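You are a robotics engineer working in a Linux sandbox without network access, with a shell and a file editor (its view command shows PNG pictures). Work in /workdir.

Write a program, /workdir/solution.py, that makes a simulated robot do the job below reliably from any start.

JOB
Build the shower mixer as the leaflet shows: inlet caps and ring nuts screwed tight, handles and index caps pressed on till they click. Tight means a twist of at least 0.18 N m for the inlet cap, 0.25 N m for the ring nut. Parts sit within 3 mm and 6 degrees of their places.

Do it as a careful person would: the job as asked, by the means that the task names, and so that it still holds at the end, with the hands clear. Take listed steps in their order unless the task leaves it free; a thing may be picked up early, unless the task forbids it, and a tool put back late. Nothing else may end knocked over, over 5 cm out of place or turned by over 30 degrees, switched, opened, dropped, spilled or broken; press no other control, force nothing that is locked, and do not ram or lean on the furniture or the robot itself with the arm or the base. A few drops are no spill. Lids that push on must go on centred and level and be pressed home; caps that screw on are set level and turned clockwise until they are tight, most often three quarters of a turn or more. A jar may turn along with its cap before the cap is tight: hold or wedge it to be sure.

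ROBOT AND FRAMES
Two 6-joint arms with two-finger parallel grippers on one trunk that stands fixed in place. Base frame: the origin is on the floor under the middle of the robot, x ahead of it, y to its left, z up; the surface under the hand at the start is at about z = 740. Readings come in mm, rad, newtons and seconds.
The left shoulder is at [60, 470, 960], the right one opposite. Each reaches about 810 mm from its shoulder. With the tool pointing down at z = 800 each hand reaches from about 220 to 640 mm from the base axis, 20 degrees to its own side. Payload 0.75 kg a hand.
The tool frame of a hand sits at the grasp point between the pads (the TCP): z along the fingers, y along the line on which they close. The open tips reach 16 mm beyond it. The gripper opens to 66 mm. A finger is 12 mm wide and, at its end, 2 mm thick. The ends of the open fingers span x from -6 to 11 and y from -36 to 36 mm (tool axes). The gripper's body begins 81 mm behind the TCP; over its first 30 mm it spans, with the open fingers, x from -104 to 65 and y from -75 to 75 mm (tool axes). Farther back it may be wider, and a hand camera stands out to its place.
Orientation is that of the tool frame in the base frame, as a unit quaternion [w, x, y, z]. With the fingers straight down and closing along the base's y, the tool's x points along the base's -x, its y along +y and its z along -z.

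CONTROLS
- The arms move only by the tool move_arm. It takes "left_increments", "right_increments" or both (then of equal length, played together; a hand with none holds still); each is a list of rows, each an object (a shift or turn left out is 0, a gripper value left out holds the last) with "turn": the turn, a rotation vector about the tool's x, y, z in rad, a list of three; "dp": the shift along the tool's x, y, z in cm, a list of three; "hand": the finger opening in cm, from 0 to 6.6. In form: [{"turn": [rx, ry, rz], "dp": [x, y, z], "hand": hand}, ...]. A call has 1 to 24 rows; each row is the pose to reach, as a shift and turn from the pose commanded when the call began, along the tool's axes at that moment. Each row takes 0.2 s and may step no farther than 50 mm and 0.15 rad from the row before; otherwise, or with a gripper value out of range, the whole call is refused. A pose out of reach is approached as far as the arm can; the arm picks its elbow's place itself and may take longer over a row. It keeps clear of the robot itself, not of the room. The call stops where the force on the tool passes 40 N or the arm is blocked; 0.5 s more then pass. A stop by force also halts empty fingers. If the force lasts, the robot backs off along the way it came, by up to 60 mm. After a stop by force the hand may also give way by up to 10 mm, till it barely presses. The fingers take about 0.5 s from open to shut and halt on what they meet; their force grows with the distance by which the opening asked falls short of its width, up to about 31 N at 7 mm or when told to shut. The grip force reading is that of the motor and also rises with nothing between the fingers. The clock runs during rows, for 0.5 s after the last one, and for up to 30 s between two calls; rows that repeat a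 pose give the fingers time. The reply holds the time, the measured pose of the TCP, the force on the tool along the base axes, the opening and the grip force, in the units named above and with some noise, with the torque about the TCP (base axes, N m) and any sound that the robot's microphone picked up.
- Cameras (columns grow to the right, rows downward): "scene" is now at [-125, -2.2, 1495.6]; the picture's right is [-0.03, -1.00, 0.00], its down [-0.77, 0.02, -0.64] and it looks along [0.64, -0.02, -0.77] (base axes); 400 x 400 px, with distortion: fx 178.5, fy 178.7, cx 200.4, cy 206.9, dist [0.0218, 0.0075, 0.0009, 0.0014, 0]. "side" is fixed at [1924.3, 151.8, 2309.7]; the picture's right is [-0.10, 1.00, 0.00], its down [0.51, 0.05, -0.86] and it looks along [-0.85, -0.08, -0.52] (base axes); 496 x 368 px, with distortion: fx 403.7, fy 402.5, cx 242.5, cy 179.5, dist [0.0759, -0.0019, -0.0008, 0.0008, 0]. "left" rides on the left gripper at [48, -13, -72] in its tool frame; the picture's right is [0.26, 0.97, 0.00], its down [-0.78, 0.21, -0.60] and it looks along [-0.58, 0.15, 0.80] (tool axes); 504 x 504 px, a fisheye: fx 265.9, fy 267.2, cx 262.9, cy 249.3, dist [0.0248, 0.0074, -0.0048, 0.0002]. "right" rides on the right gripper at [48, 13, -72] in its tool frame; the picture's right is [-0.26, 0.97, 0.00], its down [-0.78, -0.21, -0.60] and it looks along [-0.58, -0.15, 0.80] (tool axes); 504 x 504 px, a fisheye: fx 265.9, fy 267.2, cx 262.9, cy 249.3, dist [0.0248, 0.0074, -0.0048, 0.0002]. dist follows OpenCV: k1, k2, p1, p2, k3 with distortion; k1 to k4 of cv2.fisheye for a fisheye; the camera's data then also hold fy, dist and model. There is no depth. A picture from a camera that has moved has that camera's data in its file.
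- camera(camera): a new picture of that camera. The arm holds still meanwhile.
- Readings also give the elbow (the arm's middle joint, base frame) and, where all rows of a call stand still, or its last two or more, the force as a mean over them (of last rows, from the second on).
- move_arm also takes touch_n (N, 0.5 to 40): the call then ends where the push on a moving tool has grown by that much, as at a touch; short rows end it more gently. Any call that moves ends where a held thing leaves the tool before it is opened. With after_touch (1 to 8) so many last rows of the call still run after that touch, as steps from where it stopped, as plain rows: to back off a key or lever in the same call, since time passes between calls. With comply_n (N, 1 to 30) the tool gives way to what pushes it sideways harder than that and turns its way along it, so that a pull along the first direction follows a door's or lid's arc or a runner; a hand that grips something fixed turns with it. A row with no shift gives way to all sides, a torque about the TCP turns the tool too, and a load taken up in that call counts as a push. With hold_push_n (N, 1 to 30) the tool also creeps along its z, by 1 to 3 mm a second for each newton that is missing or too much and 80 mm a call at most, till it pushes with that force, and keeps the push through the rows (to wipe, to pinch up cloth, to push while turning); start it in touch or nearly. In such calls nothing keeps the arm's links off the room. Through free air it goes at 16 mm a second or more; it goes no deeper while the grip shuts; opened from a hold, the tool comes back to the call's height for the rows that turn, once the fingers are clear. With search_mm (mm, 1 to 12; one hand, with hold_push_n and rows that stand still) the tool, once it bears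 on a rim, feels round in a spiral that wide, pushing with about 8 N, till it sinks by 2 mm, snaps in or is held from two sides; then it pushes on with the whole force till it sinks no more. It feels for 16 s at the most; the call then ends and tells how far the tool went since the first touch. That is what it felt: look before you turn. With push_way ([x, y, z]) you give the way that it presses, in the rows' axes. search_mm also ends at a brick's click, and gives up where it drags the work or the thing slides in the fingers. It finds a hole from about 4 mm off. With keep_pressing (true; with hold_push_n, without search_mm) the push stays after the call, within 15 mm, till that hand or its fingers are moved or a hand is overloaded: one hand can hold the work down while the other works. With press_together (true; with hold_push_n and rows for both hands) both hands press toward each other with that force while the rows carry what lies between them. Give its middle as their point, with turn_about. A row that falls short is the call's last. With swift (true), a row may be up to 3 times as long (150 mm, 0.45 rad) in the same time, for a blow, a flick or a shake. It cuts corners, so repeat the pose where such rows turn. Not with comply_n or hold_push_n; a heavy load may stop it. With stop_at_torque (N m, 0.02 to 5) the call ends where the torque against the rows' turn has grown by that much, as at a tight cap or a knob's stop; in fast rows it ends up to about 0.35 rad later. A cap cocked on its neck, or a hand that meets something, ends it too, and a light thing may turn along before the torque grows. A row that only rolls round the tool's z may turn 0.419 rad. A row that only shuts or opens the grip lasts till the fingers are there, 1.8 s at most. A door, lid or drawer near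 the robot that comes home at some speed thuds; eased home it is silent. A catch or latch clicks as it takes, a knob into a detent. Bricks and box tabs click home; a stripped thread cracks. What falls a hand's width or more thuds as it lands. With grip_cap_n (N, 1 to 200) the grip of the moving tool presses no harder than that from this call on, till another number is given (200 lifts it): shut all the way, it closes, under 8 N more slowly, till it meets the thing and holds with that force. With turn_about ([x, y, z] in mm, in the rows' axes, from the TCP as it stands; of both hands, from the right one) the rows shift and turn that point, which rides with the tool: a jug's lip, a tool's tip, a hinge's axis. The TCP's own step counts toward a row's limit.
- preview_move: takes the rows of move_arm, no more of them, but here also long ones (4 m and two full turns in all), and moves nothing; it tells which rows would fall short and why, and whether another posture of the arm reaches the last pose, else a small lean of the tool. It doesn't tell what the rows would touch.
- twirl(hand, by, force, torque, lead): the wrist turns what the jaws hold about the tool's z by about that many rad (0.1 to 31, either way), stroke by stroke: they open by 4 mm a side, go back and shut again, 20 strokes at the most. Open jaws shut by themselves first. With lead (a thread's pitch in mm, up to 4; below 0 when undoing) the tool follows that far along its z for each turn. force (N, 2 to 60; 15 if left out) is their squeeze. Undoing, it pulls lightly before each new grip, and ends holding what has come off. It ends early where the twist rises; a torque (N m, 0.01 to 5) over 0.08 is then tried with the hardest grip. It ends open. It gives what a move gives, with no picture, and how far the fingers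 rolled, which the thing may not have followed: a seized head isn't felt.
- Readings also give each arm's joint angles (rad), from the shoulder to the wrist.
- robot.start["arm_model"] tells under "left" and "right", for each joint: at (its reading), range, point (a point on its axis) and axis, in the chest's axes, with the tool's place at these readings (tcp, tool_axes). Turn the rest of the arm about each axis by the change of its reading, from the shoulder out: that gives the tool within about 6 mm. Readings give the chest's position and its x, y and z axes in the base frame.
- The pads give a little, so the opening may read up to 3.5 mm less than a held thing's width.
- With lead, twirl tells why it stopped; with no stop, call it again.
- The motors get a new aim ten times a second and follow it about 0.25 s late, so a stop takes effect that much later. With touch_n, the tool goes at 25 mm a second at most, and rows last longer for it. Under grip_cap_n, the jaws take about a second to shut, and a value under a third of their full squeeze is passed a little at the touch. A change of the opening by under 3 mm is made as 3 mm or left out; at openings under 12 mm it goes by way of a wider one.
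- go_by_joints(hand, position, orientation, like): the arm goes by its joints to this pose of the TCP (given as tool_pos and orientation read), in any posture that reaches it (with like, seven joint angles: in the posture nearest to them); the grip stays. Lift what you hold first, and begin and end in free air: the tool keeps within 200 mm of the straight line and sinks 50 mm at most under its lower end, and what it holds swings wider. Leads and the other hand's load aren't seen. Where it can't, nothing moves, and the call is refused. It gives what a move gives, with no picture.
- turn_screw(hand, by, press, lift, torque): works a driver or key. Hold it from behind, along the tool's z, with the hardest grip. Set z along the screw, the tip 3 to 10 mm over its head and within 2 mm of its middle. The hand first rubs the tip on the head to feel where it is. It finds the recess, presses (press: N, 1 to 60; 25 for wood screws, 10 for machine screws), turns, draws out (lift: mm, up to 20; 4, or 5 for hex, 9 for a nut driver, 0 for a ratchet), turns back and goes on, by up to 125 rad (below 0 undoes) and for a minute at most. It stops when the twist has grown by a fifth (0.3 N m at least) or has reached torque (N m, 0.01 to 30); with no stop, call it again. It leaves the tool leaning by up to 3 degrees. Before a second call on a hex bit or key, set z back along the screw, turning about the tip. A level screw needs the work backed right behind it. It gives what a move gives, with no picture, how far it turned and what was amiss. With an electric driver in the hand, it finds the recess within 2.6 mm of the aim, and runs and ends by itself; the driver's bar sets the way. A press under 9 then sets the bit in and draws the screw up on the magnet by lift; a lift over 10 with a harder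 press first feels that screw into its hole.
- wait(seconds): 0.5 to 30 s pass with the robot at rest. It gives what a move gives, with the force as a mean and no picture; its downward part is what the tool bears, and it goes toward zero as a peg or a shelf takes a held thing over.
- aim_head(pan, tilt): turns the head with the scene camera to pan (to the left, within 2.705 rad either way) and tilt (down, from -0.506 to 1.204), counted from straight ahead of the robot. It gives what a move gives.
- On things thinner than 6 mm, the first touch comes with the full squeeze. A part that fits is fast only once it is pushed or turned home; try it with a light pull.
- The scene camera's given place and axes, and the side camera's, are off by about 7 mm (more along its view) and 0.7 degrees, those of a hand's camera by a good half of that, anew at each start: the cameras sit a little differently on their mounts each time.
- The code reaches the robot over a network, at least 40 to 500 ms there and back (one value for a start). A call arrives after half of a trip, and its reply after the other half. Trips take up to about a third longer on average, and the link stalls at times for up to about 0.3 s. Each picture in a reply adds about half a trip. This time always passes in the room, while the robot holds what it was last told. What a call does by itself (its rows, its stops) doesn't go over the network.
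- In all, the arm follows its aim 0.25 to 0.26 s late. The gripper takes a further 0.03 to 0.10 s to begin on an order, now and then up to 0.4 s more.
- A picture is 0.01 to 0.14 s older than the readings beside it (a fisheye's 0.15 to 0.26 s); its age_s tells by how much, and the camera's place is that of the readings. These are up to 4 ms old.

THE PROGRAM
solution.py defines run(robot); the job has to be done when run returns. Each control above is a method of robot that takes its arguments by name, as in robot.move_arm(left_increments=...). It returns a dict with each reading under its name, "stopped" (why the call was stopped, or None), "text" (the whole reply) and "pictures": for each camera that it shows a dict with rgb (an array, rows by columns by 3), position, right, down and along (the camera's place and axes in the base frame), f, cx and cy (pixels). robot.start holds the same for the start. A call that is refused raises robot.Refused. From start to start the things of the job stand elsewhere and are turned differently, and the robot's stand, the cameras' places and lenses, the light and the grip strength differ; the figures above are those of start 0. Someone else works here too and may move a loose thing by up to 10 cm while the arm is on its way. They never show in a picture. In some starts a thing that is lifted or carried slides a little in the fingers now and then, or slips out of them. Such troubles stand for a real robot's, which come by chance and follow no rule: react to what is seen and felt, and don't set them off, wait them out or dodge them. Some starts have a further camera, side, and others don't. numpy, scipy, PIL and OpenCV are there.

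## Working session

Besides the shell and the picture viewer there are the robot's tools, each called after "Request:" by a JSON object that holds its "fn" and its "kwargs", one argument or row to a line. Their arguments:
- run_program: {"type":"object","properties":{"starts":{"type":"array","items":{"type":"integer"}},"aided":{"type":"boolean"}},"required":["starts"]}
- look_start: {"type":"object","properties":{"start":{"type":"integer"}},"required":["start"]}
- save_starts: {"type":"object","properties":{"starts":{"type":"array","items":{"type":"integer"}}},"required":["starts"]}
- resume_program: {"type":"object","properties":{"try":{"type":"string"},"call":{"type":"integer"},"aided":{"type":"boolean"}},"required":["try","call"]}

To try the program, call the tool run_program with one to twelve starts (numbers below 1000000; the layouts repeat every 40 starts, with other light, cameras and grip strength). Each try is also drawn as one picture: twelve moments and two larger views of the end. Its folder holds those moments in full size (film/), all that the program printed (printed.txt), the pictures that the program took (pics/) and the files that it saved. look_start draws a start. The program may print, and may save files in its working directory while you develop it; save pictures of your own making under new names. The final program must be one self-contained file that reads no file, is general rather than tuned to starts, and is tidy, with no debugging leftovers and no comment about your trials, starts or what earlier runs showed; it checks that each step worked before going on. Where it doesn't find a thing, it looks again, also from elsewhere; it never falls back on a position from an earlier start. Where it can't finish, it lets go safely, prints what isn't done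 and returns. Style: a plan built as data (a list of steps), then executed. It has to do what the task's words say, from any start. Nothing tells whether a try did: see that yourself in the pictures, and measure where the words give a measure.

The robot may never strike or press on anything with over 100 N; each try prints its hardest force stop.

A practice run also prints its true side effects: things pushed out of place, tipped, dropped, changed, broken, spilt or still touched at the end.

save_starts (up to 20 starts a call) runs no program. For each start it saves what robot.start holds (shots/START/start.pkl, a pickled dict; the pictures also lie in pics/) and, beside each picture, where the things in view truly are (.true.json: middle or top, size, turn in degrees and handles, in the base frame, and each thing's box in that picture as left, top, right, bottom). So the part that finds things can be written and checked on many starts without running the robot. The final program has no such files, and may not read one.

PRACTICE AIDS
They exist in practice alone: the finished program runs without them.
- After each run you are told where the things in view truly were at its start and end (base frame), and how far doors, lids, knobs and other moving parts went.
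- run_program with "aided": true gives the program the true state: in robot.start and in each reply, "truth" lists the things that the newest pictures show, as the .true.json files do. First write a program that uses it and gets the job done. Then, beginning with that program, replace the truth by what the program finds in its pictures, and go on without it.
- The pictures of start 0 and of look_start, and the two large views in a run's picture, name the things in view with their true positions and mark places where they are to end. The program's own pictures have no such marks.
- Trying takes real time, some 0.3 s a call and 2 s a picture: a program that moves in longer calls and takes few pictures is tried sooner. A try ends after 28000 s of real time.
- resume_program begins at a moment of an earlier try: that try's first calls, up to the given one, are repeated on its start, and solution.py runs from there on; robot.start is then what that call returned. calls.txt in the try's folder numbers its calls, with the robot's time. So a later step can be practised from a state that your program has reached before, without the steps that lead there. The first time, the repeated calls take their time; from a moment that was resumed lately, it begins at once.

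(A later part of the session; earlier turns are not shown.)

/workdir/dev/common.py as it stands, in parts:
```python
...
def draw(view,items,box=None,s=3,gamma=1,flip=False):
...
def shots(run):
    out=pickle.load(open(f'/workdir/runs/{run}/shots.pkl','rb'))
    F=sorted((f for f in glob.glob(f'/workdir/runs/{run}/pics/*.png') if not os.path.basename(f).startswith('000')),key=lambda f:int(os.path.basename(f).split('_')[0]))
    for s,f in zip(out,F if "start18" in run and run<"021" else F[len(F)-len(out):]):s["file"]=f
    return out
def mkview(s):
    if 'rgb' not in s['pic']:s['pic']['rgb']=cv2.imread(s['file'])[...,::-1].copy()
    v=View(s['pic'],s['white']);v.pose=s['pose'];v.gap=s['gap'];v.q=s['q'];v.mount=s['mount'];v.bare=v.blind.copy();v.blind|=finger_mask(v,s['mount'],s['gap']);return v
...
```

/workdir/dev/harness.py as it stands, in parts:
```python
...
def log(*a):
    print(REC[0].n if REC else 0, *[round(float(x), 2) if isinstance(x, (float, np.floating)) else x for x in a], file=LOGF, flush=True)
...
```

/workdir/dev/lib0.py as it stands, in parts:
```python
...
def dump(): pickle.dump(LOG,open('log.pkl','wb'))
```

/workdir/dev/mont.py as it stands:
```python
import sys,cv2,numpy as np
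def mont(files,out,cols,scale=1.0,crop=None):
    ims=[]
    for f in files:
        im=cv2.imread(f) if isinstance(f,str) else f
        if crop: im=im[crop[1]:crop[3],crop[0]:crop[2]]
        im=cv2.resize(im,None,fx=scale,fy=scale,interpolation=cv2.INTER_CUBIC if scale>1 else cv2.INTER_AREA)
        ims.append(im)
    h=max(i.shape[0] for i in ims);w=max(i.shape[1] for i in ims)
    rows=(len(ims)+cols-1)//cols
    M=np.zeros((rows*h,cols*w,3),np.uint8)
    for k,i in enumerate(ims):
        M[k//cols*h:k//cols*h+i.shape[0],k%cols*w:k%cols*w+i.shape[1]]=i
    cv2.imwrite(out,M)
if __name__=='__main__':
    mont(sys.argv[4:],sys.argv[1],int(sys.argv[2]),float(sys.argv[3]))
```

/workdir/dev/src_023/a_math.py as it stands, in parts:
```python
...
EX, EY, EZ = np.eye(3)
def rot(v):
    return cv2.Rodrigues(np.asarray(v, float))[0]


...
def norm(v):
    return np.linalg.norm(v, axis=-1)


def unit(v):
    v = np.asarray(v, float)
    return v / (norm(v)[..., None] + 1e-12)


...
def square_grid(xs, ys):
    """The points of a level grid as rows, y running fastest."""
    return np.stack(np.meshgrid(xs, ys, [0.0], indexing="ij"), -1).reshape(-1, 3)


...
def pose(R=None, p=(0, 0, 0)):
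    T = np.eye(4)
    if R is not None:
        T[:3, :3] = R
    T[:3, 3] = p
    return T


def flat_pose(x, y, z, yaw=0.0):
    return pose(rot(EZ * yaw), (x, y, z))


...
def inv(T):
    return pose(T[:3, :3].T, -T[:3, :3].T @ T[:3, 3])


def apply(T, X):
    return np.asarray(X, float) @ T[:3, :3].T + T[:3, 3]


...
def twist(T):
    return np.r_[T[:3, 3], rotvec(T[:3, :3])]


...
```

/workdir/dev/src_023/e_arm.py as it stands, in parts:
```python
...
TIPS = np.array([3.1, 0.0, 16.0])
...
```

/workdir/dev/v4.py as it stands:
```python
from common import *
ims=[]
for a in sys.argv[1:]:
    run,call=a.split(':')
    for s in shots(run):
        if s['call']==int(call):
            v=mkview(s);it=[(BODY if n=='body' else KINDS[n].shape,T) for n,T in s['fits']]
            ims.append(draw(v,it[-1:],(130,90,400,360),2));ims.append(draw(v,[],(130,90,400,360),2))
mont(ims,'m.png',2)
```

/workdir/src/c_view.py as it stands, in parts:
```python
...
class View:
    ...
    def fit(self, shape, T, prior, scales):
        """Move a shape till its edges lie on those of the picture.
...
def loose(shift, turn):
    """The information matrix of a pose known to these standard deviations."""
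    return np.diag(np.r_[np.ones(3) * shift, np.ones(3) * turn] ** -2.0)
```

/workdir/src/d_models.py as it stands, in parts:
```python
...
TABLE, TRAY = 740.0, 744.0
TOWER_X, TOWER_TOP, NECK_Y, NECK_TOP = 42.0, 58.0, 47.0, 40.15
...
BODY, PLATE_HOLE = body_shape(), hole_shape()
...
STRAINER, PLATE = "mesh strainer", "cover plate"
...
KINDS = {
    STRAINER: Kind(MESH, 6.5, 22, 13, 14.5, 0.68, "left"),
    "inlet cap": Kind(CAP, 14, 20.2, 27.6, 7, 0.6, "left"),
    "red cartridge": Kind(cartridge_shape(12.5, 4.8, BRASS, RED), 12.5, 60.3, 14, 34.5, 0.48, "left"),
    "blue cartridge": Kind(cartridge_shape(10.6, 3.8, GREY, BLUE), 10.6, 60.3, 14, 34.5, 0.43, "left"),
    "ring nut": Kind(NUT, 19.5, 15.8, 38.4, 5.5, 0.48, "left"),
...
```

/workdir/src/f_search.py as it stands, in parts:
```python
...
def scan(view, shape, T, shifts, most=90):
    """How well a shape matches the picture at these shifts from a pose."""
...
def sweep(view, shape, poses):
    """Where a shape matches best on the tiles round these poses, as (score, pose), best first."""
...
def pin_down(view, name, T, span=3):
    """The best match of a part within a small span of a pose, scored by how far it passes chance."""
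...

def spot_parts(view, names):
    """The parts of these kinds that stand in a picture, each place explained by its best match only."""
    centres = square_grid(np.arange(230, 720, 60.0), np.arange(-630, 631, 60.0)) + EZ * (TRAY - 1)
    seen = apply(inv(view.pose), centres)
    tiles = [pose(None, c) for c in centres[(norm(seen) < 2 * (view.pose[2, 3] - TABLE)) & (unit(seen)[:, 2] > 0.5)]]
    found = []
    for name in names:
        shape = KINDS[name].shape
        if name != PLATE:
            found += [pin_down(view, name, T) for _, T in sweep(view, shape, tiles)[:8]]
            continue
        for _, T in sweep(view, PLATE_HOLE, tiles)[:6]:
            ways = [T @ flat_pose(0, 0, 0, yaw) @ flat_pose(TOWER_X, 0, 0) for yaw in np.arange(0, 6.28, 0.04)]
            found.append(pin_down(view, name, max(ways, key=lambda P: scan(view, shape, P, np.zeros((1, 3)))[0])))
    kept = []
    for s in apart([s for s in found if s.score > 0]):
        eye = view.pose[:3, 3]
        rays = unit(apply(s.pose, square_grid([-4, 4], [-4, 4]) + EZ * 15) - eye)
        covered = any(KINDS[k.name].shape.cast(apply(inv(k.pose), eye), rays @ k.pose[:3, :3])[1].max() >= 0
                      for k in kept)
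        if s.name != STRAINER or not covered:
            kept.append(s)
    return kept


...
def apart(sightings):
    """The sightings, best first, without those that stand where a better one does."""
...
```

View /workdir/runs/024_start50/film.png

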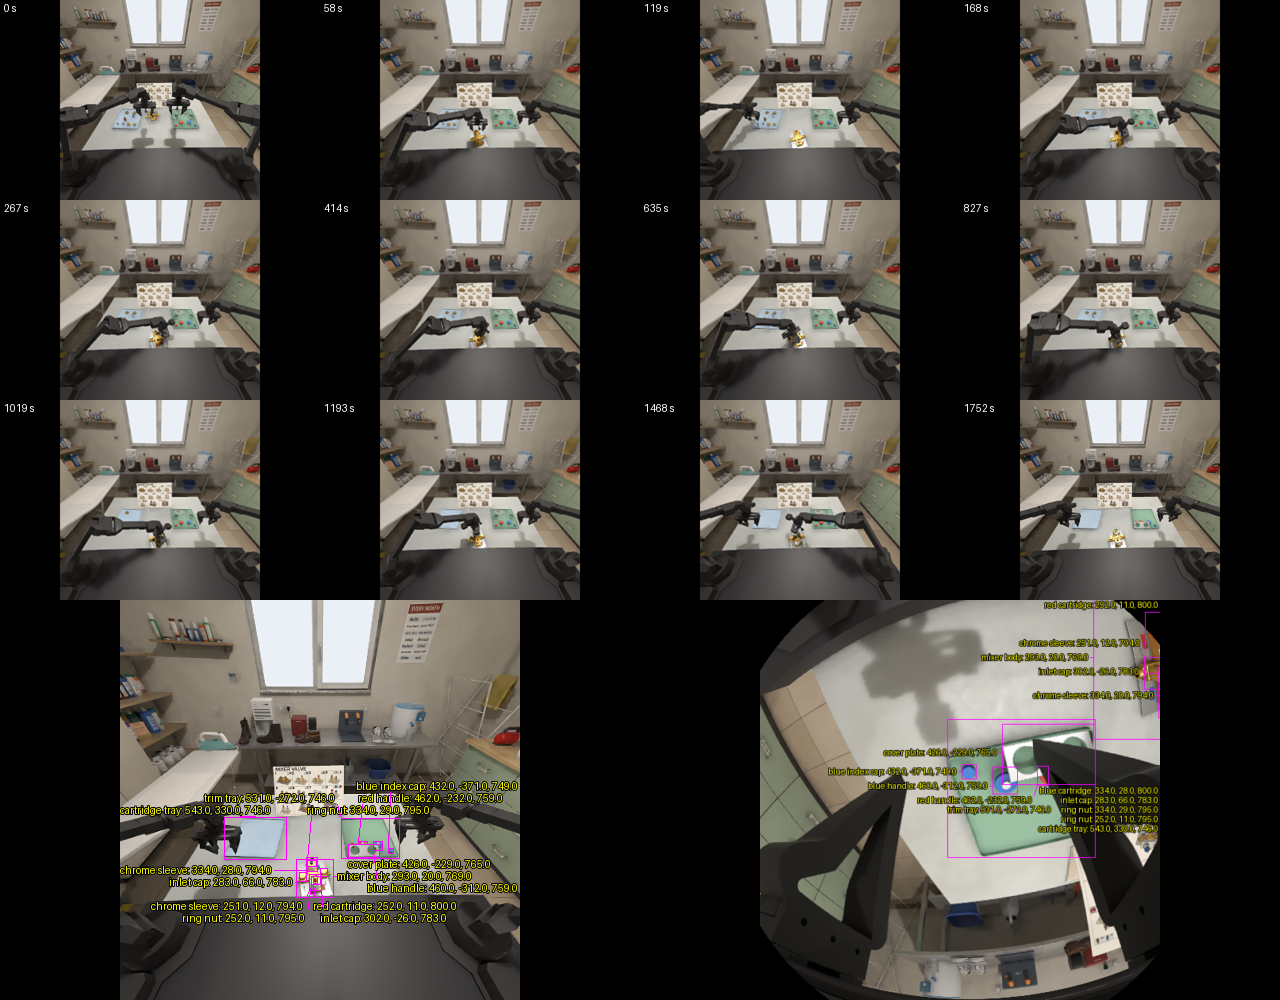

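```bash
cd /workdir/runs && awk '/DONE 5/,/DONE 6/' 024_start49/log.txt | grep -v "drift\|regrip\|sees" | cut -c1-170 | head -75; echo; awk '/DONE 3/,/TROUBLE/' 024_start50/log.txt | grep -v "drift\|regrip\|sees" | cut -c1-170 | head -30
```

```text
363 DONE 5 inlet cap t=633 TRUE off [-0.5  0.1] z [33. 54.] tilt 0 yaw -176.0 body [312.  12.] -87
365    part fit 0.73 [600.5 364.  742.3]
367    part fit 0.7 [-0.6 -0.   0.5] lean 0.12 swing -0.0
368       settle 1 [ 2.  -1.   3.7] [-4.  -9.5  2.2]
372       settle 3 [-0.4  0.6  0.7] [ 3.5  1.6 10.5]
373    gap 12.9
375       held fit 0.56 148 [ 0.6 -0.2  1.  -0.9  0.  -0. ] 12.9
377       held fit 0.57 147 [-0.3  0.2  0.7  0.4 -0.7  0. ] 12.9
379       held fit 0.36 148 [ 0.9  0.6 -0.3  0.7 -0.5  0. ] 12.9
379       body fit 0.5 511 [ 1.   1.6 -0.1  0. ]
381       held fit 0.4 145 [ 1.5  0.3  0.2  0.3 -1.9 -0. ] 12.9
381       body fit 0.51 481 [-0.2 -0.1  0.1 -0.1]
387       settle 5 [0.4 0.4 0.1] [-0.5  2.1 -4.8]
388    mate [ 0.5 -1.1  0.6] [  6.9 -14.8   0.3] q34 [-2.2 79.4] swing 0.0
389    mate [ 2.1 -2.9 -1.7] [-6.8 10.3  7.1]
390       lower -14 [ 4.1 -5.7 -3.6] [-4.3  8.4  9.3]
391       peek TRUE off [3.1 2. ] z [ 51. 119.] tilt 14 yaw -99.0 body [312.  12.] -87
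394       held fit 0.58 157 [-9.4  0.8  3.1  1.6 12.2 -0.1] 12.9
396       held fit 0.29 154 [ 1.4 -0.  -0.2 -0.  -0.2 -0. ] 12.9
396       body fit 0.56 568 [-0.4  0.3 -0.2  0.2]
398       held fit 0.36 151 [ 3.4  0.3  0.1  0.2 -3.  -0. ] 12.9
398       body fit 0.53 537 [ 0.1 -0.5  0.6 -0. ]
403       settle 4 [-0.2 -0.1  0.1] [5.8 3.5 0.7]
404    mate [ 0.6 -0.1  2.1] [  7.  -12.2   0.3] q34 [-1.7 53.4] swing 0.0
405    mate [ 2.4 -2.  -0.6] [-3.8  7.6  5.9]
406       peek TRUE off [1.  1.1] z [ 54. 119.] tilt 8 yaw -98.0 body [312.  12.] -87
409       held fit 0.47 152 [-1.3 -0.1  0.9  0.1  0.6  0. ] 12.9
411       held fit 0.37 151 [ 0.2  0.5 -0.3  0.5  0.4  0. ] 12.9
411       body fit 0.56 552 [-0.3  0.5 -0.5  0. ]
413       held fit 0.37 152 [ 0.2  0.1 -0.3  0.2  0.2  0. ] 12.9
413       body fit 0.51 518 [-0.3  0.2  0.   0.1]
419       settle 5 [ 0.1  0.7 -1.4] [10.2  4.3 -0.8]
420    mate [ 0.8 -0.9  2.8] [  6.6 -11.8  -1.7] q34 [ 0.  49.6] swing 0.0
421    mate [ 2.9 -3.3 -0.7] [-4.5  9.6  4.7]
422       peek TRUE off [1.  1.1] z [ 53. 118.] tilt 7 yaw -98.0 body [312.  12.] -87
425       held fit 0.48 151 [-0.8 -0.6  0.8 -0.7  0.  -0. ] 12.9
427       held fit 0.37 151 [ 0.3  0.5 -0.4  0.4  0.3  0. ] 12.9
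427       body fit 0.55 554 [-0.3 -0.1  0.2 -0.1]
429       held fit 0.37 152 [ 0.2  0.1 -0.4  0.2  0.1  0. ] 12.9
429       body fit 0.52 523 [ 0.1 -0.2  0.2  0. ]
432       settle 2 [ 0.1 -0.8  0.5] [0.3 4.  4.1]
433    mate [ 2.3 -1.2  2.1] [  7.5 -13.6  -1.9] q34 [ 0.  48.9] swing 0.0
434    mate [ 2.7 -2.5 -1.2] [-5.9 10.2  2.9]
435       lower -14 [ 2.9 -3.  -8.3] [ 3.5 -4.6  7.8]
436       lower -20 [ 3.1 -2.8 -9.9] [-1.7  2.3 13.8]
437       peek TRUE off [2.1 2.1] z [ 44. 109.] tilt 6 yaw -98.0 body [312.  12.] -87
440       held fit 0.49 153 [ 0.3 -0.7  0.6 -0.8 -1.3 -0. ] 12.9
442       held fit 0.37 152 [ 0.4  0.4 -0.3  0.4 -0.1  0. ] 12.9
442       body fit 0.55 561 [-0.3  0.4 -0.3 -0.1]
444       held fit 0.39 153 [ 0.2  0.  -0.4  0.1  0.1 -0. ] 12.9
444       body fit 0.53 523 [-0.2 -0.1  0.   0.1]
448       settle 3 [ 0.2  0.2 -0.1] [ 0.9  0.5 -3.3]
449    mate [ 1.2 -1.6  2.5] [  8.7 -14.4  -2.3] q34 [-0.  52.5] swing 0.0
450    mate [ 2.7 -2.5 -4.3] [-3.2  7.9  1.3]
451       lower -14 [  2.1  -2.2 -10.9] [0.5 1.6 3.2]
452       lower -20 [  2.2  -2.  -13.2] [1.7 0.7 9.4]
453       peek TRUE off [1.  1.1] z [ 41. 105.] tilt 4 yaw -96.0 body [312.  12.] -87
454 TROUBLE the red cartridge does not go on TRUE off [-0.1 -0.8] z [ 64. 128.] tilt 4 yaw -96.0 body [312.  12.] -87
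457 MOVED red cartridge [328.0, 242.0, 771.0] [740.0, 803.0] tilt 4 from [603. 373. 774.]
457       lower -1 [ 2.7 -3.   2.9] [ 1.7 -1.6 11.7]
458       lower -7 [ 5.7 -5.4  2.4] [-6.2  5.  19.6]
466    part fit 0.68 [324.1 235.9 740.5]
468    part fit 0.67 [ 0.3  0.6 -0.7] lean 0.12 swing 0.8
468       settle 0 [-0.9  0.3 -1. ] [-0.2  0.8 -6.2]
470       settle 1 [-0.  -0.5  0.6] [-2.7  1.7 -3.3]
471    gap 12.9
473       held fit 0.65 148 [ 0.3 -0.1  1.2 -0.3 -0.7  0. ] 12.9
475       held fit 0.59 146 [-0.2 -0.   0.3  0.1 -0.4 -0. ] 12.9
477       held fit 0.37 147 [ 0.8  0.8 -0.3  0.7 -0.4  0. ] 12.9
477       body fit 0.51 504 [ 0.1  0.2  0.1 -0.2]
479       held fit 0.4 144 [ 1.5  0.8  0.1  0.9 -1.8  0. ] 12.9
479       body fit 0.52 482 [-0.1  0.1  0.1 -0. ]
485       settle 5 [-0.3  0.1  0.1] [ 3.   2.6 -5. ]
486    mate [ 0.9 -1.4  0.9] [  8.  -11.4   2.3] q34 [-3.  79.7] swing 0.0
487    mate [ 1.5 -2.6 -0.9] [-5.2  9.8  6.2]

122 DONE 3 mesh strainer t=222 TRUE off [ 0.1 -0.4] z [28. 50.] tilt 0 yaw -141.0 body [296.  11.] 15
124    part fit 0.83 [457.8 250.8 743. ]
126    part fit 0.71 [-0.9 -0.   1.2] lean 0.12 swing 0.0
126       settle 0 [ 0.5 -0.8  2. ] [-3.7 -0.2 -3.2]
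130       settle 3 [ 0.8 -0.4  0.8] [-4.6 -4.9  7.7]
131    gap 27.0
133       held fit 0.78 52 [-0.2  0.2  0.5 -0.4 -0.5  0. ] 27.0
135       held fit 0.73 52 [ 0.1 -0.1 -0.1 -0.4 -0.4  0. ] 27.0
137       held fit 0.69 53 [-0.   0.1  0.1 -0.3 -0.2 -0. ] 27.0
137       body fit 0.49 709 [-0.  -0.6 -0.6  0.1]
139       held fit 0.56 53 [ 0.1 -0.   0.  -0.1 -0.1  0. ] 27.0
139       body fit 0.51 592 [-0.2  0.2 -0.2  0. ]
142 MOVED mixer body [293.0, 16.0, 769.0] [740.0, 798.0] tilt 0 from [565.  70. 769.]
149       settle 9 [0.1 0.4 0.4] [ 2.2  2.3 -9.1]
150    mate [-0.2 -0.9 -2. ] [-10.8  18.8   8.7] q34 [ 0.  90.8] swing 0.0
151    mate [-0.3  0.2 -3.2] [-10.7  21.2   9.8]
156       body fit 0.49 633 [-2.5  5.1 -0.1 -0.3]
156    height 42.39 0.61 92 [0.17, 0.26, 0.37, 0.37] TRUE off [ 0.8 -4. ] z [34. 62.] tilt 11 yaw -118.0 body [293.  16.] 15
158       body fit 0.49 656 [ 0.1  0.1  0.2 -0.3]
158    height 40.3 0.29 93 [0.08, 0.09, 0.1, 0.1] TRUE off [ 0.8 -4. ] z [34. 62.] tilt 11 yaw -118.0 body [293.  16.] 15
160       body fit 0.5 599 [-0.1 -0.1 -0.2  0.1]
160    height 41.67 0.62 93 [0.15, 0.17, 0.38, 0.36] TRUE off [ 0.8 -4. ] z [34. 62.] tilt 11 yaw -118.0 body [293.  16.] 15
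160 TROUBLE the inlet cap sits too high TRUE off [ 0.8 -4. ] z [34. 62.] tilt 11 yaw -118.0 body [293.  16.] 15
```

```bash
cd /workdir/dev && cat > t_pl.py <<'EOF'
from common import *
run,a,b=sys.argv[1],int(sys.argv[2]),int(sys.argv[3])
P=pickle.load(open(f'../runs/{run}/plays.pkl','rb'))
for p in P:
    if a<=p['call']<=b: print(p['call'],apply(p['tool'],TIPS).round(1),'z',p['tool'][:3,2].round(3),'F',p['F'].round(1),'aim-q',((p['aim']-p['q'])*1000).round(0),p['gap'])
for s in shots(run):
    if a-3<=s['call']<=b+6:
        print(s['call'],[(t['name'],t['centre'],t['foot_top_z'],t['tilt']) for t in s['truth'] if t['name'] in ('mixer body','inlet cap','mesh strainer') and t['centre'][0]<400])
EOF
python3 t_pl.py 024_start50 138 152; python3 v4.py 024_start49:377 024_start49:381 024_start50:139
```

```text
138 [312.1 -33.1 791.7] z [ 0.04 -0.07 -1.  ] F [-6.4 13.5  1.9] aim-q [  1.  -8. -11.  -5.  -4.   5.] 27.0
140 [311.  -30.7 783.4] z [ 0.1  -0.17 -0.98] F [ 4.1 -7.5  1.6] aim-q [  0. -18.   5.  -0.   3.  -0.] 26.7
141 [310.9 -30.7 783.4] z [ 0.1  -0.17 -0.98] F [  9.6 -18.3  -5.6] aim-q [ -1. -48.   5.  -4.  10.   1.] 26.7
142 [309.7 -27.  783.5] z [ 0.1  -0.16 -0.98] F [ 10.5 -21.9  -9.9] aim-q [ -1. -56.  -3.  -7.  11.   0.] 26.7
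143 [312.4 -28.7 792.9] z [ 0.11 -0.18 -0.98] F [  6.2 -14.2  -4.8] aim-q [ -1. -48.  -9.   1.  -4.  -1.] 26.7
144 [312.5 -31.4 792.8] z [ 0.11 -0.19 -0.97] F [-0.3 -0.3  2.2] aim-q [ -1.  -9. -12.   1.   3.  -2.] 26.7
145 [312.5 -30.9 792.2] z [ 0.11 -0.19 -0.97] F [-4.3 10.3  1.8] aim-q [ -1.  -3. -14.   4.   3.  -2.] 26.7
146 [311.6 -29.7 787.5] z [ 0.11 -0.18 -0.98] F [-6.1 12.2  2.1] aim-q [ -0.  -6. -12.   2.   2.   2.] 26.7
147 [310.7 -27.9 787.6] z [ 0.1  -0.17 -0.98] F [-7.2 13.2  1.1] aim-q [ -0.  -6. -15.   2.   2.   1.] 26.7
148 [310.7 -29.6 789.1] z [ 0.1  -0.18 -0.98] F [-6.4 12.7  1.1] aim-q [ -0.  -7. -16.  -3.  -2.   0.] 26.7
149 [311.8 -30.7 789.6] z [ 0.1  -0.18 -0.98] F [-1.8  4.   1.6] aim-q [ -0.  -8. -17.  -2.   2.   1.] 26.7
150 [312.9 -33.5 784.4] z [ 0.1  -0.18 -0.98] F [-10.8  18.8   8.7] aim-q [ -2.   8. -18.  -4.  -5.   0.] 26.7
151 [313.1 -33.  783.2] z [ 0.04 -0.07 -1.  ] F [-10.7  21.2   9.8] aim-q [ -2.   6. -14.  -0.  -9.  -4.] 26.7
152 [312.8 -32.5 783.2] z [ 0.04 -0.07 -1.  ] F [-1.4  1.9 -2.3] aim-q [ -0. -26.  -2.  -0.  -5.  -0.] 26.7
135 [('mixer body', [296.0, 11.0, 769.0], [740.0, 798.0], 0), ('mesh strainer', [309.0, -35.0, 779.0], [768.0, 790.0], 0), ('mesh strainer', [284.0, 56.0, 779.0], [768.0, 790.0], 0), ('inlet cap', [363.0, 138.0, 875.0], [864.0, 886.0], 2)]
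137 [('mixer body', [296.0, 11.0, 769.0], [740.0, 798.0], 0), ('mesh strainer', [309.0, -35.0, 779.0], [768.0, 790.0], 0), ('mesh strainer', [284.0, 56.0, 779.0], [768.0, 790.0], 0), ('inlet cap', [307.0, -33.0, 814.0], [803.0, 825.0], 2)]
139 [('mixer body', [296.0, 11.0, 769.0], [740.0, 798.0], 0), ('mesh strainer', [309.0, -35.0, 779.0], [768.0, 790.0], 0), ('mesh strainer', [284.0, 56.0, 779.0], [768.0, 790.0], 0), ('inlet cap', [307.0, -34.0, 796.0], [785.0, 807.0], 2)]
156 [('mixer body', [293.0, 16.0, 769.0], [740.0, 798.0], 0), ('mesh strainer', [306.0, -30.0, 779.0], [768.0, 790.0], 0), ('mesh strainer', [282.0, 61.0, 779.0], [768.0, 790.0], 0), ('inlet cap', [307.0, -33.0, 788.0], [774.0, 802.0], 11)]
158 [('mixer body', [293.0, 16.0, 769.0], [740.0, 798.0], 0), ('mesh strainer', [306.0, -30.0, 779.0], [768.0, 790.0], 0), ('mesh strainer', [282.0, 61.0, 779.0], [768.0, 790.0], 0), ('inlet cap', [307.0, -33.0, 788.0], [774.0, 802.0], 11)]
```

View /workdir/dev/m.png

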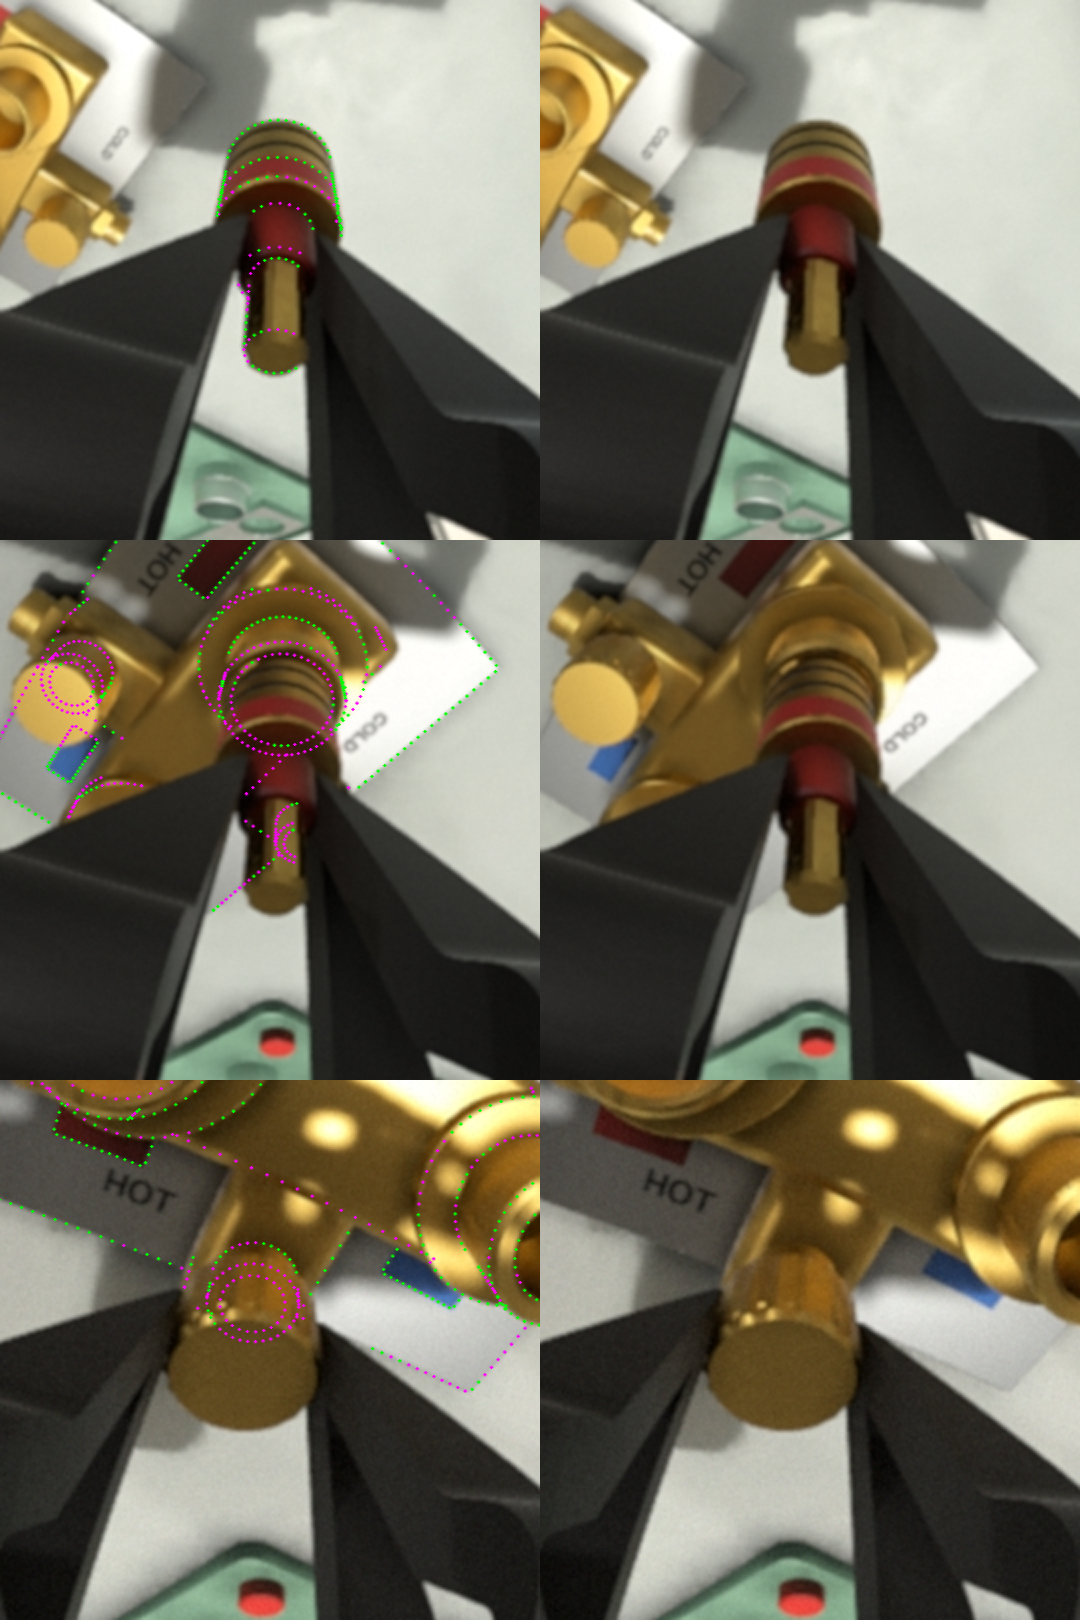

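```bash
cd /workdir/dev && cat > t_over.py <<'EOF'
from common import *
import re,collections
D=collections.defaultdict(list);H=collections.defaultdict(list)
for run in sorted(glob.glob('../runs/02[34]_start*')):
    P={p['call']:p for p in pickle.load(open(run+'/plays.pkl','rb'))}
    L=open(run+'/log.txt').read().split('\n')
    for i,l in enumerate(L):
        if ' mate ' in l and 'q34' in l:
            j=i-1
            while 'settle' not in L[j]: j-=1
            end=int(L[j].split()[0]); n=int(L[j].split()[2]); first=end-n
            z=[apply(P[c]['tool'],TIPS) for c in range(first,end+1)]
            D[P[end]['tag']].append((min(p[2] for p in z)-z[-1][2], max(norm((p-z[-1])[:2]) for p in z),n))
    S=shots(os.path.basename(run))
    for a,b,c in zip(S,S[1:],S[2:]):
        if [n for n,_ in a['fits']]==[a['tag']] and [n for n,_ in b['fits']]==[a['tag'],'body'] and [n for n,_ in c['fits']]==[a['tag'],'body']:
            d=twist(inv(a['fits'][0][1])@c['fits'][0][1]); H[a['tag']].append((*d[:3],*np.degrees(d[3:5])))
for k,v in D.items():
    v=np.array(v); print(k,len(v),'lowest',np.percentile(v[:,0],[0,10,50]).round(1),'lateral',np.percentile(v[:,1],[50,90,100]).round(1),'n',v[:,2].mean().round(1))
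for k,v in H.items():
    v=np.array(v); print(k,len(v),'mean',v.mean(0).round(2),'sd',v.std(0).round(2),'max',np.abs(v).max(0).round(1))
EOF
python3 t_over.py; python3 st.py 024
```

```text
mesh strainer 36 lowest [-11.6  -8.8  -6.4] lateral [2.2 3.6 3.9] n 4.5
inlet cap 37 lowest [-7.3 -6.  -4.8] lateral [1.9 3.  5. ] n 4.3
red cartridge 24 lowest [-13.3 -11.7  -6.2] lateral [2.2 3.1 3.4] n 4.4
blue cartridge 18 lowest [-11.1  -8.9  -6.5] lateral [1.7 2.6 4. ] n 3.7
ring nut 36 lowest [-4.7 -2.7 -0.1] lateral [1.4 2.3 2.8] n 2.1
chrome sleeve 36 lowest [-7.4 -7.  -5.8] lateral [2. 3. 4.] n 3.7
cover plate 24 lowest [-11.5  -8.6  -4.9] lateral [2.7 3.3 3.5] n 4.8
red handle 17 lowest [-5.7 -5.1 -4.2] lateral [1.9 2.9 3.1] n 4.2
blue handle 18 lowest [-7.  -5.6 -4.1] lateral [2.3 3.  4.4] n 4.6
red index cap 17 lowest [-6.5 -6.1 -5.1] lateral [2.  3.1 3.4] n 3.5
blue index cap 17 lowest [-7.5 -6.9 -6.1] lateral [2.2 3.2 4.2] n 4.9
mesh strainer 36 mean [ 0.2   0.04 -0.21  0.32 -0.17] sd [0.4  0.23 0.31 0.32 0.54] max [1.1 1.  0.9 1.5 1.6]
inlet cap 37 mean [ 0.24  0.01  0.1  -0.02 -0.04] sd [0.56 0.29 0.37 0.51 0.64] max [2.  0.9 0.9 1.9 2.9]
red cartridge 24 mean [ 0.58  0.4   0.13  0.38 -0.67] sd [1.32 0.55 0.49 0.63 1.34] max [3.4 1.6 1.1 1.6 3.1]
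blue cartridge 18 mean [-1.15  0.1   0.44  0.04  0.68] sd [0.38 0.34 0.54 0.43 0.56] max [1.7 1.  1.3 1.  1.3]
ring nut 36 mean [-0.03  0.1   0.1   0.15  0.6 ] sd [0.38 0.21 0.27 0.53 0.7 ] max [1.  0.6 0.6 1.4 2.9]
chrome sleeve 36 mean [-0.    0.07 -0.12 -0.25 -0.41] sd [0.19 0.2  0.18 0.63 0.52] max [0.5 0.5 0.9 1.9 1.3]
cover plate 24 mean [ 0.04 -0.01 -0.17 -0.05 -0.03] sd [0.14 0.09 1.12 0.22 0.16] max [0.3 0.2 5.5 0.4 0.4]
red handle 17 mean [-0.06 -0.03  0.04  0.03 -0.01] sd [0.09 0.09 0.08 0.14 0.13] max [0.3 0.2 0.2 0.3 0.4]
blue handle 18 mean [-0.1  -0.05  0.06 -0.17  0.01] sd [0.18 0.11 0.1  0.26 0.28] max [0.8 0.3 0.3 0.8 1.1]
red index cap 17 mean [-0.06  0.03 -0.01  0.63 -0.51] sd [0.13 0.12 0.13 0.15 0.1 ] max [0.3 0.2 0.2 0.9 0.7]
blue index cap 17 mean [-0.19  0.1   0.    0.37 -0.7 ] sd [0.32 0.21 0.3  0.15 0.37] max [0.8 0.8 0.6 0.6 1.5]
mixer body 99.0
mesh straine t 55 mates [24] part [0.02 0.62 0.78] held [0.52 0.66 0.84] body [0.45 0.5  0.57] settle 2.3 hz [0.26 1.66 3.1 ] hs [0.75 0.83 0.92]
inlet cap t 210 mates [23  1] part [0.53 0.63 0.71] held [0.11 0.3  0.67] body [0.45 0.5  0.57] settle 2.3 hz [-2.89  0.79  8.39] hs [0.29 0.58 0.76]
cartridge t 62 mates [23  0  0  0  0  0  1] part [0.54 0.59 0.68] held [0.29 0.37 0.58] body [0.46 0.5  0.56] settle 2.2 hz [0.08 1.04 2.83] hs [0.4  0.49 0.67]
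ring nut t 202 mates [24] part [0.62 0.66 0.73] held [0.3  0.46 0.66] body [0.48 0.51 0.56] settle 1.9 hz [-3.27  0.84  7.03] hs [0.08 0.36 0.61]
chrome sleev t 57 mates [24] part [0.54 0.59 0.64] held [0.46 0.51 0.56] body [0.46 0.51 0.58] settle 1.9 hz [-0.58  0.18  1.05] hs [0.48 0.56 0.62]
cover plate t 89 mates [10  1] part [0.09 0.65 0.78] held [0.52 0.61 0.67] body [0.44 0.47 0.53] settle 2.2 hz [-0.57  0.39  1.04] hs [0.74 0.75 0.81]
handle t 64 mates [21  1] part [0.71 0.76 0.8 ] held [0.6  0.73 0.79] body [0.41 0.46 0.52] settle 1.8 hz [-0.23  0.69  1.72] hs [0.79 0.9  0.98]
index cap t 54 mates [22] part [0.66 0.72 0.8 ] held [0.46 0.54 0.66] body [0.4  0.46 0.5 ] settle 1.6 hz [-1.68 -0.11  1.66] hs [0.59 0.63 0.68]
```

```bash
cd /workdir/dev && cat > t_held.py <<'EOF'
from common import *
import collections
R=collections.defaultdict(list)
for run in sorted(glob.glob('../runs/02[34]_start*'))+sorted(glob.glob('../runs/021_start*')):
    run=os.path.basename(run); S=shots(run)
    for a,b in zip(S,S[1:]):
        n=a['tag']
        if n in KINDS and [k for k,_ in a['fits']][:1]==[n] and [k for k,_ in b['fits']][:1]==[n] and abs(a['gap']-b['gap'])<1 and a['gap']<KINDS[n].width+2 and b['call']-a['call']==2:
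            v=mkview(b); T0=a['fits'][0][1]; T1=b['fits'][0][1]; sh=KINDS[n].shape
            s0=v.fit(sh,T0,loose(0.1,0.002),(1,)).support; s1=v.fit(sh,T1,loose(0.1,0.002),(1,)).support
            d=twist(inv(T0)@T1)
            tr=[min((t for t in s['truth'] if t['name']==n),key=lambda t:norm(np.array(t['centre'])-(s['pose']@s['fits'][0][1])[:3,3])) for s in (a,b)]
            R[n].append((run,b['call'],len(b['fits'])>1,s0,s1,norm(d[:2]),d[2],np.degrees(norm(d[3:5])),tr[1]['tilt']-tr[0]['tilt']))
            del b['pic']['rgb']
pickle.dump(dict(R),open('held.pkl','wb'))
for n,L in R.items():
    for over in (False,True):
        A=np.array([l[3:] for l in L if l[2]==over])
        if len(A): print(n,over,len(A),'s0',np.percentile(A[:,0],[0,10,50]).round(2),'gain',np.percentile(A[:,1]-A[:,0],[50,90,100]).round(2),'shift',np.percentile(A[:,2],[50,90,100]).round(1))
    for l in L:
        if l[5]>1.5 or abs(l[6])>1.5 or l[7]>2.5: print('    ',l[:3],np.round(l[3:],2))
EOF
python3 t_held.py
```

```text
mesh strainer False 56 s0 [0.53 0.83 0.89] gain [0.01 0.03 0.33] shift [0.1 0.2 0.4]
mesh strainer True 112 s0 [0.51 0.59 0.76] gain [0.01 0.07 0.22] shift [0.1 0.7 2.9]
     ('021_start25', 110, True) [ 0.55  0.78  2.91 -2.43  2.8  -1.  ]
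inlet cap False 58 s0 [0.36 0.64 0.69] gain [0.02 0.05 0.34] shift [0.1 0.3 0.6]
inlet cap True 116 s0 [0.08 0.19 0.52] gain [0.02 0.06 0.14] shift [0.2 0.8 1.5]
     ('024_start42', 131, True) [0.16 0.24 1.52 0.35 0.71 0.  ]
     ('024_start45', 135, True) [ 0.3   0.44  0.99 -1.03  3.58  0.  ]
     ('024_start50', 181, False) [ 0.36  0.7   0.55 -2.23  0.13  0.  ]
red cartridge False 29 s0 [0.49 0.51 0.56] gain [0.02 0.06 0.08] shift [0.4 0.6 0.8]
red cartridge True 68 s0 [0.22 0.33 0.39] gain [0.01 0.04 0.09] shift [0.5 1.8 2.5]
     ('023_start72', 383, True) [ 0.39  0.39  2.45 -0.    2.37  0.  ]
     ('024_start44', 384, True) [ 0.34  0.39  2.12 -0.07  2.12  1.  ]
     ('024_start45', 374, True) [ 0.36  0.37  1.58 -0.27  1.37  1.  ]
     ('024_start49', 381, True) [0.35 0.4  1.53 0.22 1.96 0.  ]
     ('024_start49', 398, True) [0.29 0.36 2.07 0.33 2.89 0.  ]
     ('024_start49', 479, True) [0.36 0.4  1.7  0.14 2.   0.  ]
     ('021_start16', 399, True) [ 0.5   0.46  2.43 -0.19  2.32  0.  ]
     ('021_start24', 443, True) [0.22 0.28 2.27 0.32 2.76 0.  ]
     ('021_start24', 445, True) [0.27 0.31 2.52 0.15 3.84 0.  ]
     ('021_start8', 361, True) [ 0.36  0.4   2.18 -0.18  2.13  0.  ]
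blue cartridge False 28 s0 [0.49 0.52 0.57] gain [0.02 0.05 0.07] shift [0.4 0.9 1.1]
blue cartridge True 56 s0 [0.4  0.5  0.58] gain [0.03 0.09 0.24] shift [0.5 1.3 1.5]
     ('021_start0', 454, True) [0.47 0.53 1.52 0.6  1.05 1.  ]
ring nut False 54 s0 [0.17 0.61 0.65] gain [0.01 0.04 0.55] shift [0.1 0.2 0.4]
ring nut True 112 s0 [0.24 0.35 0.52] gain [0.01 0.04 0.09] shift [0.2 0.6 1.1]
     ('023_start77', 669, False) [ 0.17  0.72  0.24 -1.68  0.37  0.  ]
chrome sleeve False 56 s0 [0.4  0.46 0.52] gain [0.07 0.11 0.16] shift [0.3 0.7 1. ]
chrome sleeve True 115 s0 [0.45 0.52 0.58] gain [0.01 0.03 0.06] shift [0.2 0.4 0.8]
cover plate False 28 s0 [0.51 0.53 0.64] gain [0.01 0.02 0.03] shift [0.1 0.3 0.4]
cover plate True 68 s0 [0.08 0.55 0.66] gain [0.   0.01 0.64] shift [0.1 0.2 0.3]
     ('024_start45', 773, True) [ 0.08  0.72  0.21 -5.43  0.18  0.  ]
red handle False 27 s0 [0.76 0.79 0.83] gain [0.01 0.02 0.03] shift [0.2 0.3 0.4]
red handle True 54 s0 [0.73 0.78 0.83] gain [0.   0.   0.01] shift [0.1 0.1 0.2]
blue handle False 27 s0 [0.68 0.7  0.74] gain [0.02 0.04 0.07] shift [0.3 0.5 0.7]
blue handle True 56 s0 [0.64 0.72 0.76] gain [0.   0.01 0.04] shift [0.1 0.2 0.5]
red index cap False 27 s0 [0.75 0.77 0.82] gain [0.01 0.04 0.09] shift [0.2 0.4 0.5]
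red index cap True 54 s0 [0.44 0.54 0.62] gain [0.01 0.03 0.05] shift [0.1 0.3 0.4]
blue index cap False 27 s0 [0.48 0.57 0.67] gain [0.07 0.11 0.17] shift [0.5 0.8 0.9]
blue index cap True 54 s0 [0.39 0.46 0.54] gain [0.02 0.05 0.18] shift [0.1 0.4 0.8]
```

```bash
cd /workdir/dev && cat > t_held2.py <<'EOF'
from common import *
import collections
H=collections.defaultdict(list)
for run in sorted(glob.glob('../runs/02[134]_start*')):
    S=shots(os.path.basename(run))
    for a,b,c in zip(S,S[1:],S[2:]):
        n=a['tag']
        if [k for k,_ in a['fits']]==[n] and [k for k,_ in b['fits']]==[n,'body'] and [k for k,_ in c['fits']]==[n,'body']:
            B=c['pose']@c['fits'][1][1]
            tb=[t for t in c['truth'] if t['name']=='mixer body']
            if not tb: continue
            est=[apply(c['pose']@T,(0,0,KINDS[n].height/2))-B[:3,3] for T in (a['fits'][0][1],c['fits'][0][1])]
            ts=[np.array(t['centre'])-[*tb[0]['centre'][:2],740] for t in c['truth'] if t['name']==n]
            if not ts: continue
            t=min(ts,key=lambda t:norm(t-est[0]))
            R=(c['pose']@inv(c['mount']))[:3,:3]
            if norm(t-est[0])<8: H[n].append([*((est[0]-t)@R),*((est[1]-t)@R)])
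for k,v in H.items():
    v=np.array(v); print(f'{k:15s}',len(v),'porch',v.mean(0)[:3].round(2),v.std(0)[:3].round(2),'over',v.mean(0)[3:].round(2),v.std(0)[3:].round(2))
EOF
python3 t_held2.py
```

```text
mesh strainer   56 porch [-1.07  0.2   0.06] [0.7  0.66 0.61] over [-1.23  0.23  0.3 ] [0.76 0.69 0.66]
inlet cap       58 porch [-0.56  0.15  0.32] [0.64 0.77 0.58] over [-0.75  0.26  0.19] [0.83 0.79 0.58]
red cartridge   34 porch [-0.55 -0.15 -0.88] [0.58 0.58 1.02] over [-0.67  0.05 -1.02] [0.82 0.52 0.89]
blue cartridge  28 porch [-0.87  0.17  0.26] [0.72 0.52 0.65] over [-0.11 -0.04 -0.34] [0.55 0.47 0.65]
ring nut        56 porch [-0.67  0.09  0.5 ] [0.54 0.61 0.49] over [-0.8   0.15  0.44] [0.69 0.63 0.64]
chrome sleeve   57 porch [-0.7  -0.27  0.23] [0.59 0.61 0.52] over [-0.63 -0.12  0.34] [0.65 0.63 0.54]
cover plate     34 porch [-1.35 -0.07 -1.02] [2.52 0.65 0.96] over [-1.29 -0.04 -0.92] [2.47 0.63 0.39]
red handle      27 porch [-1.01 -0.11  0.37] [0.59 0.54 0.57] over [-0.96 -0.11  0.32] [0.6  0.54 0.58]
blue handle     28 porch [-0.92 -0.2   0.45] [0.69 0.77 0.65] over [-0.87 -0.19  0.4 ] [0.68 0.75 0.64]
red index cap   27 porch [-1.06 -0.41  1.73] [0.68 0.57 0.62] over [-0.98 -0.4   1.72] [0.69 0.57 0.61]
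blue index cap  27 porch [-1.1  -0.5   2.27] [0.62 0.81 0.73] over [-0.86 -0.4   2.17] [0.63 0.84 0.64]
```

```bash
cd /workdir && python3 - <<'EOF'
p='src/f_search.py'; s=open(p).read()
old=s[s.index("def spot_parts("):s.index("    kept = []\n    for s in apart([s for s in found")]
new='''def spot_plate(view, tiles, fallen):
    """Sightings of the plate, found by one of its holes. Once fallen, it may lean on something."""
    shape, lies = KINDS[PLATE].shape, [np.eye(4)]
    if fallen:
        lies += [pose(rot(tilt * np.array([math.cos(way), math.sin(way), 0])), EZ * 29 * math.sin(tilt))
                 for tilt in (0.25, 0.5, 0.7) for way in np.arange(8) * math.pi / 4] + [pose(None, EZ * 28)]
    found = []
    for _, T in sweep(view, PLATE_HOLE, [T @ lie for T in tiles for lie in lies])[:24 if fallen else 6]:
        ways = [T @ flat_pose(0, 0, 0, yaw) @ flat_pose(TOWER_X, 0, 0) for yaw in np.arange(0, 6.28, 0.04)]
        T = max(ways, key=lambda P: scan(view, shape, P, np.zeros((1, 3)))[0])
        if fallen:
            T = view.pose @ view.fit(shape, inv(view.pose) @ T, loose(8, 0.1), (4, 3, 3, 2, 1.5, 1, 1)).pose
        found.append(pin_down(view, PLATE, T))
    return found


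def spot_parts(view, names, fallen):
    """The parts of these kinds that stand in a picture, each place explained by its best match only."""
    centres = square_grid(np.arange(230, 720, 60.0), np.arange(-630, 631, 60.0)) + EZ * (TRAY - 1)
    seen = apply(inv(view.pose), centres)
    tiles = [pose(None, c) for c in centres[(norm(seen) < 2 * (view.pose[2, 3] - TABLE)) & (unit(seen)[:, 2] > 0.5)]]
    found = []
    for name in names:
        if name == PLATE:
            found += spot_plate(view, tiles, fallen)
        else:
            found += [pin_down(view, name, T) for _, T in sweep(view, KINDS[name].shape, tiles)[:8]]
'''
s=s.replace(old,new)
open(p,'w').write(s)
EOF
cd dev && cat > t_lean.py <<'EOF'
from common import *
ims=[]
S=[s for s in shots('024_start50') if 860<=s['call']<=880]
names=[n for n in KINDS if KINDS[n].side=='right' and 'sleeve' not in n]
for s in S:
    v=mkview(s);t=time.time();F=spot_parts(v,names,True)
    print(s['call'],round(time.time()-t,1),[(f.name,round(float(f.score),2),f.pose[:3,3].round().tolist(),f.pose[:3,2].round(2).tolist() if f.name==PLATE else '') for f in F])
    ims.append(draw(v,[(KINDS[f.name].shape,inv(v.pose)@f.pose) for f in F if f.name==PLATE],(40,20,480,400),0.8))
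mont(ims[:8],'m.png',4)
EOF
python3 t_lean.py
```

```text
862 8.8 [('red index cap', 0.43, [466.0, -178.0, 743.0], ''), ('cover plate', 0.43, [642.0, -596.0, 762.0], [0.01, -0.62, 0.78]), ('cover plate', 0.39, [608.0, -514.0, 777.0], [-0.02, -0.66, 0.75]), ('blue index cap', 0.25, [430.0, -369.0, 743.0], ''), ('red handle', 0.24, [460.0, -229.0, 743.0], ''), ('blue handle', 0.18, [458.0, -310.0, 743.0], '')]
864 6.2 [('cover plate', 0.39, [745.0, -492.0, 788.0], [-0.0, -0.63, 0.77]), ('cover plate', 0.11, [744.0, -52.0, 741.0], [0.66, -0.0, 0.75]), ('cover plate', 0.1, [572.0, -156.0, 754.0], [-0.02, 0.67, 0.74]), ('cover plate', 0.07, [675.0, -545.0, 769.0], [-0.06, -0.54, 0.84])]
866 7.0 [('cover plate', 0.42, [656.0, -271.0, 745.0], [0.8, 0.01, 0.59]), ('cover plate', 0.36, [745.0, -549.0, 751.0], [0.0, -0.88, 0.48]), ('cover plate', 0.09, [737.0, -174.0, 737.0], [0.03, 0.58, 0.81])]
868 7.7 [('cover plate', 0.42, [517.0, 193.0, 736.0], [0.03, 0.5, 0.86]), ('cover plate', 0.41, [655.0, -5.0, 778.0], [0.67, 0.02, 0.74]), ('cover plate', 0.37, [635.0, -331.0, 768.0], [0.74, 0.01, 0.67]), ('cover plate', 0.23, [735.0, -83.0, 734.0], [0.63, 0.02, 0.78]), ('red index cap', 0.11, [468.0, -179.0, 743.0], '')]
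870 10.9 [('cover plate', 0.43, [679.0, -545.0, 744.0], [0.0, -0.66, 0.75]), ('cover plate', 0.43, [424.0, -225.0, 760.0], [-0.32, -0.02, 0.95]), ('blue index cap', 0.43, [431.0, -368.0, 743.0], ''), ('cover plate', 0.41, [612.0, -609.0, 742.0], [-0.01, -0.59, 0.81]), ('blue handle', 0.2, [459.0, -309.0, 743.0], '')]
872 10.1 [('cover plate', 0.43, [638.0, -204.0, 759.0], [0.55, 0.01, 0.83]), ('cover plate', 0.42, [585.0, 193.0, 748.0], [0.04, 0.61, 0.79]), ('cover plate', 0.36, [487.0, 212.0, 738.0], [0.04, 0.61, 0.79]), ('cover plate', 0.31, [427.0, -227.0, 759.0], [-0.56, -0.01, 0.83]), ('cover plate', 0.25, [736.0, 76.0, 732.0], [0.54, -0.23, 0.81]), ('cover plate', 0.09, [203.0, 65.0, 787.0], [0.46, -0.49, 0.75])]
874 6.0 [('cover plate', 0.36, [375.0, 270.0, 759.0], [0.59, -0.04, 0.8]), ('cover plate', 0.22, [219.0, 327.0, 735.0], [-0.02, 0.46, 0.89]), ('cover plate', 0.17, [327.0, 37.0, 748.0], [-0.0, 0.07, 1.0])]
879 9.3 [('red index cap', 0.43, [466.0, -178.0, 743.0], ''), ('cover plate', 0.41, [637.0, -612.0, 760.0], [0.0, -0.64, 0.77]), ('blue index cap', 0.39, [430.0, -368.0, 743.0], ''), ('cover plate', 0.38, [659.0, -526.0, 764.0], [0.0, -0.7, 0.71]), ('cover plate', 0.35, [710.0, -131.0, 733.0], [0.7, 0.05, 0.72]), ('red handle', 0.23, [459.0, -228.0, 743.0], ''), ('blue handle', 0.2, [458.0, -309.0, 743.0], '')]
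```

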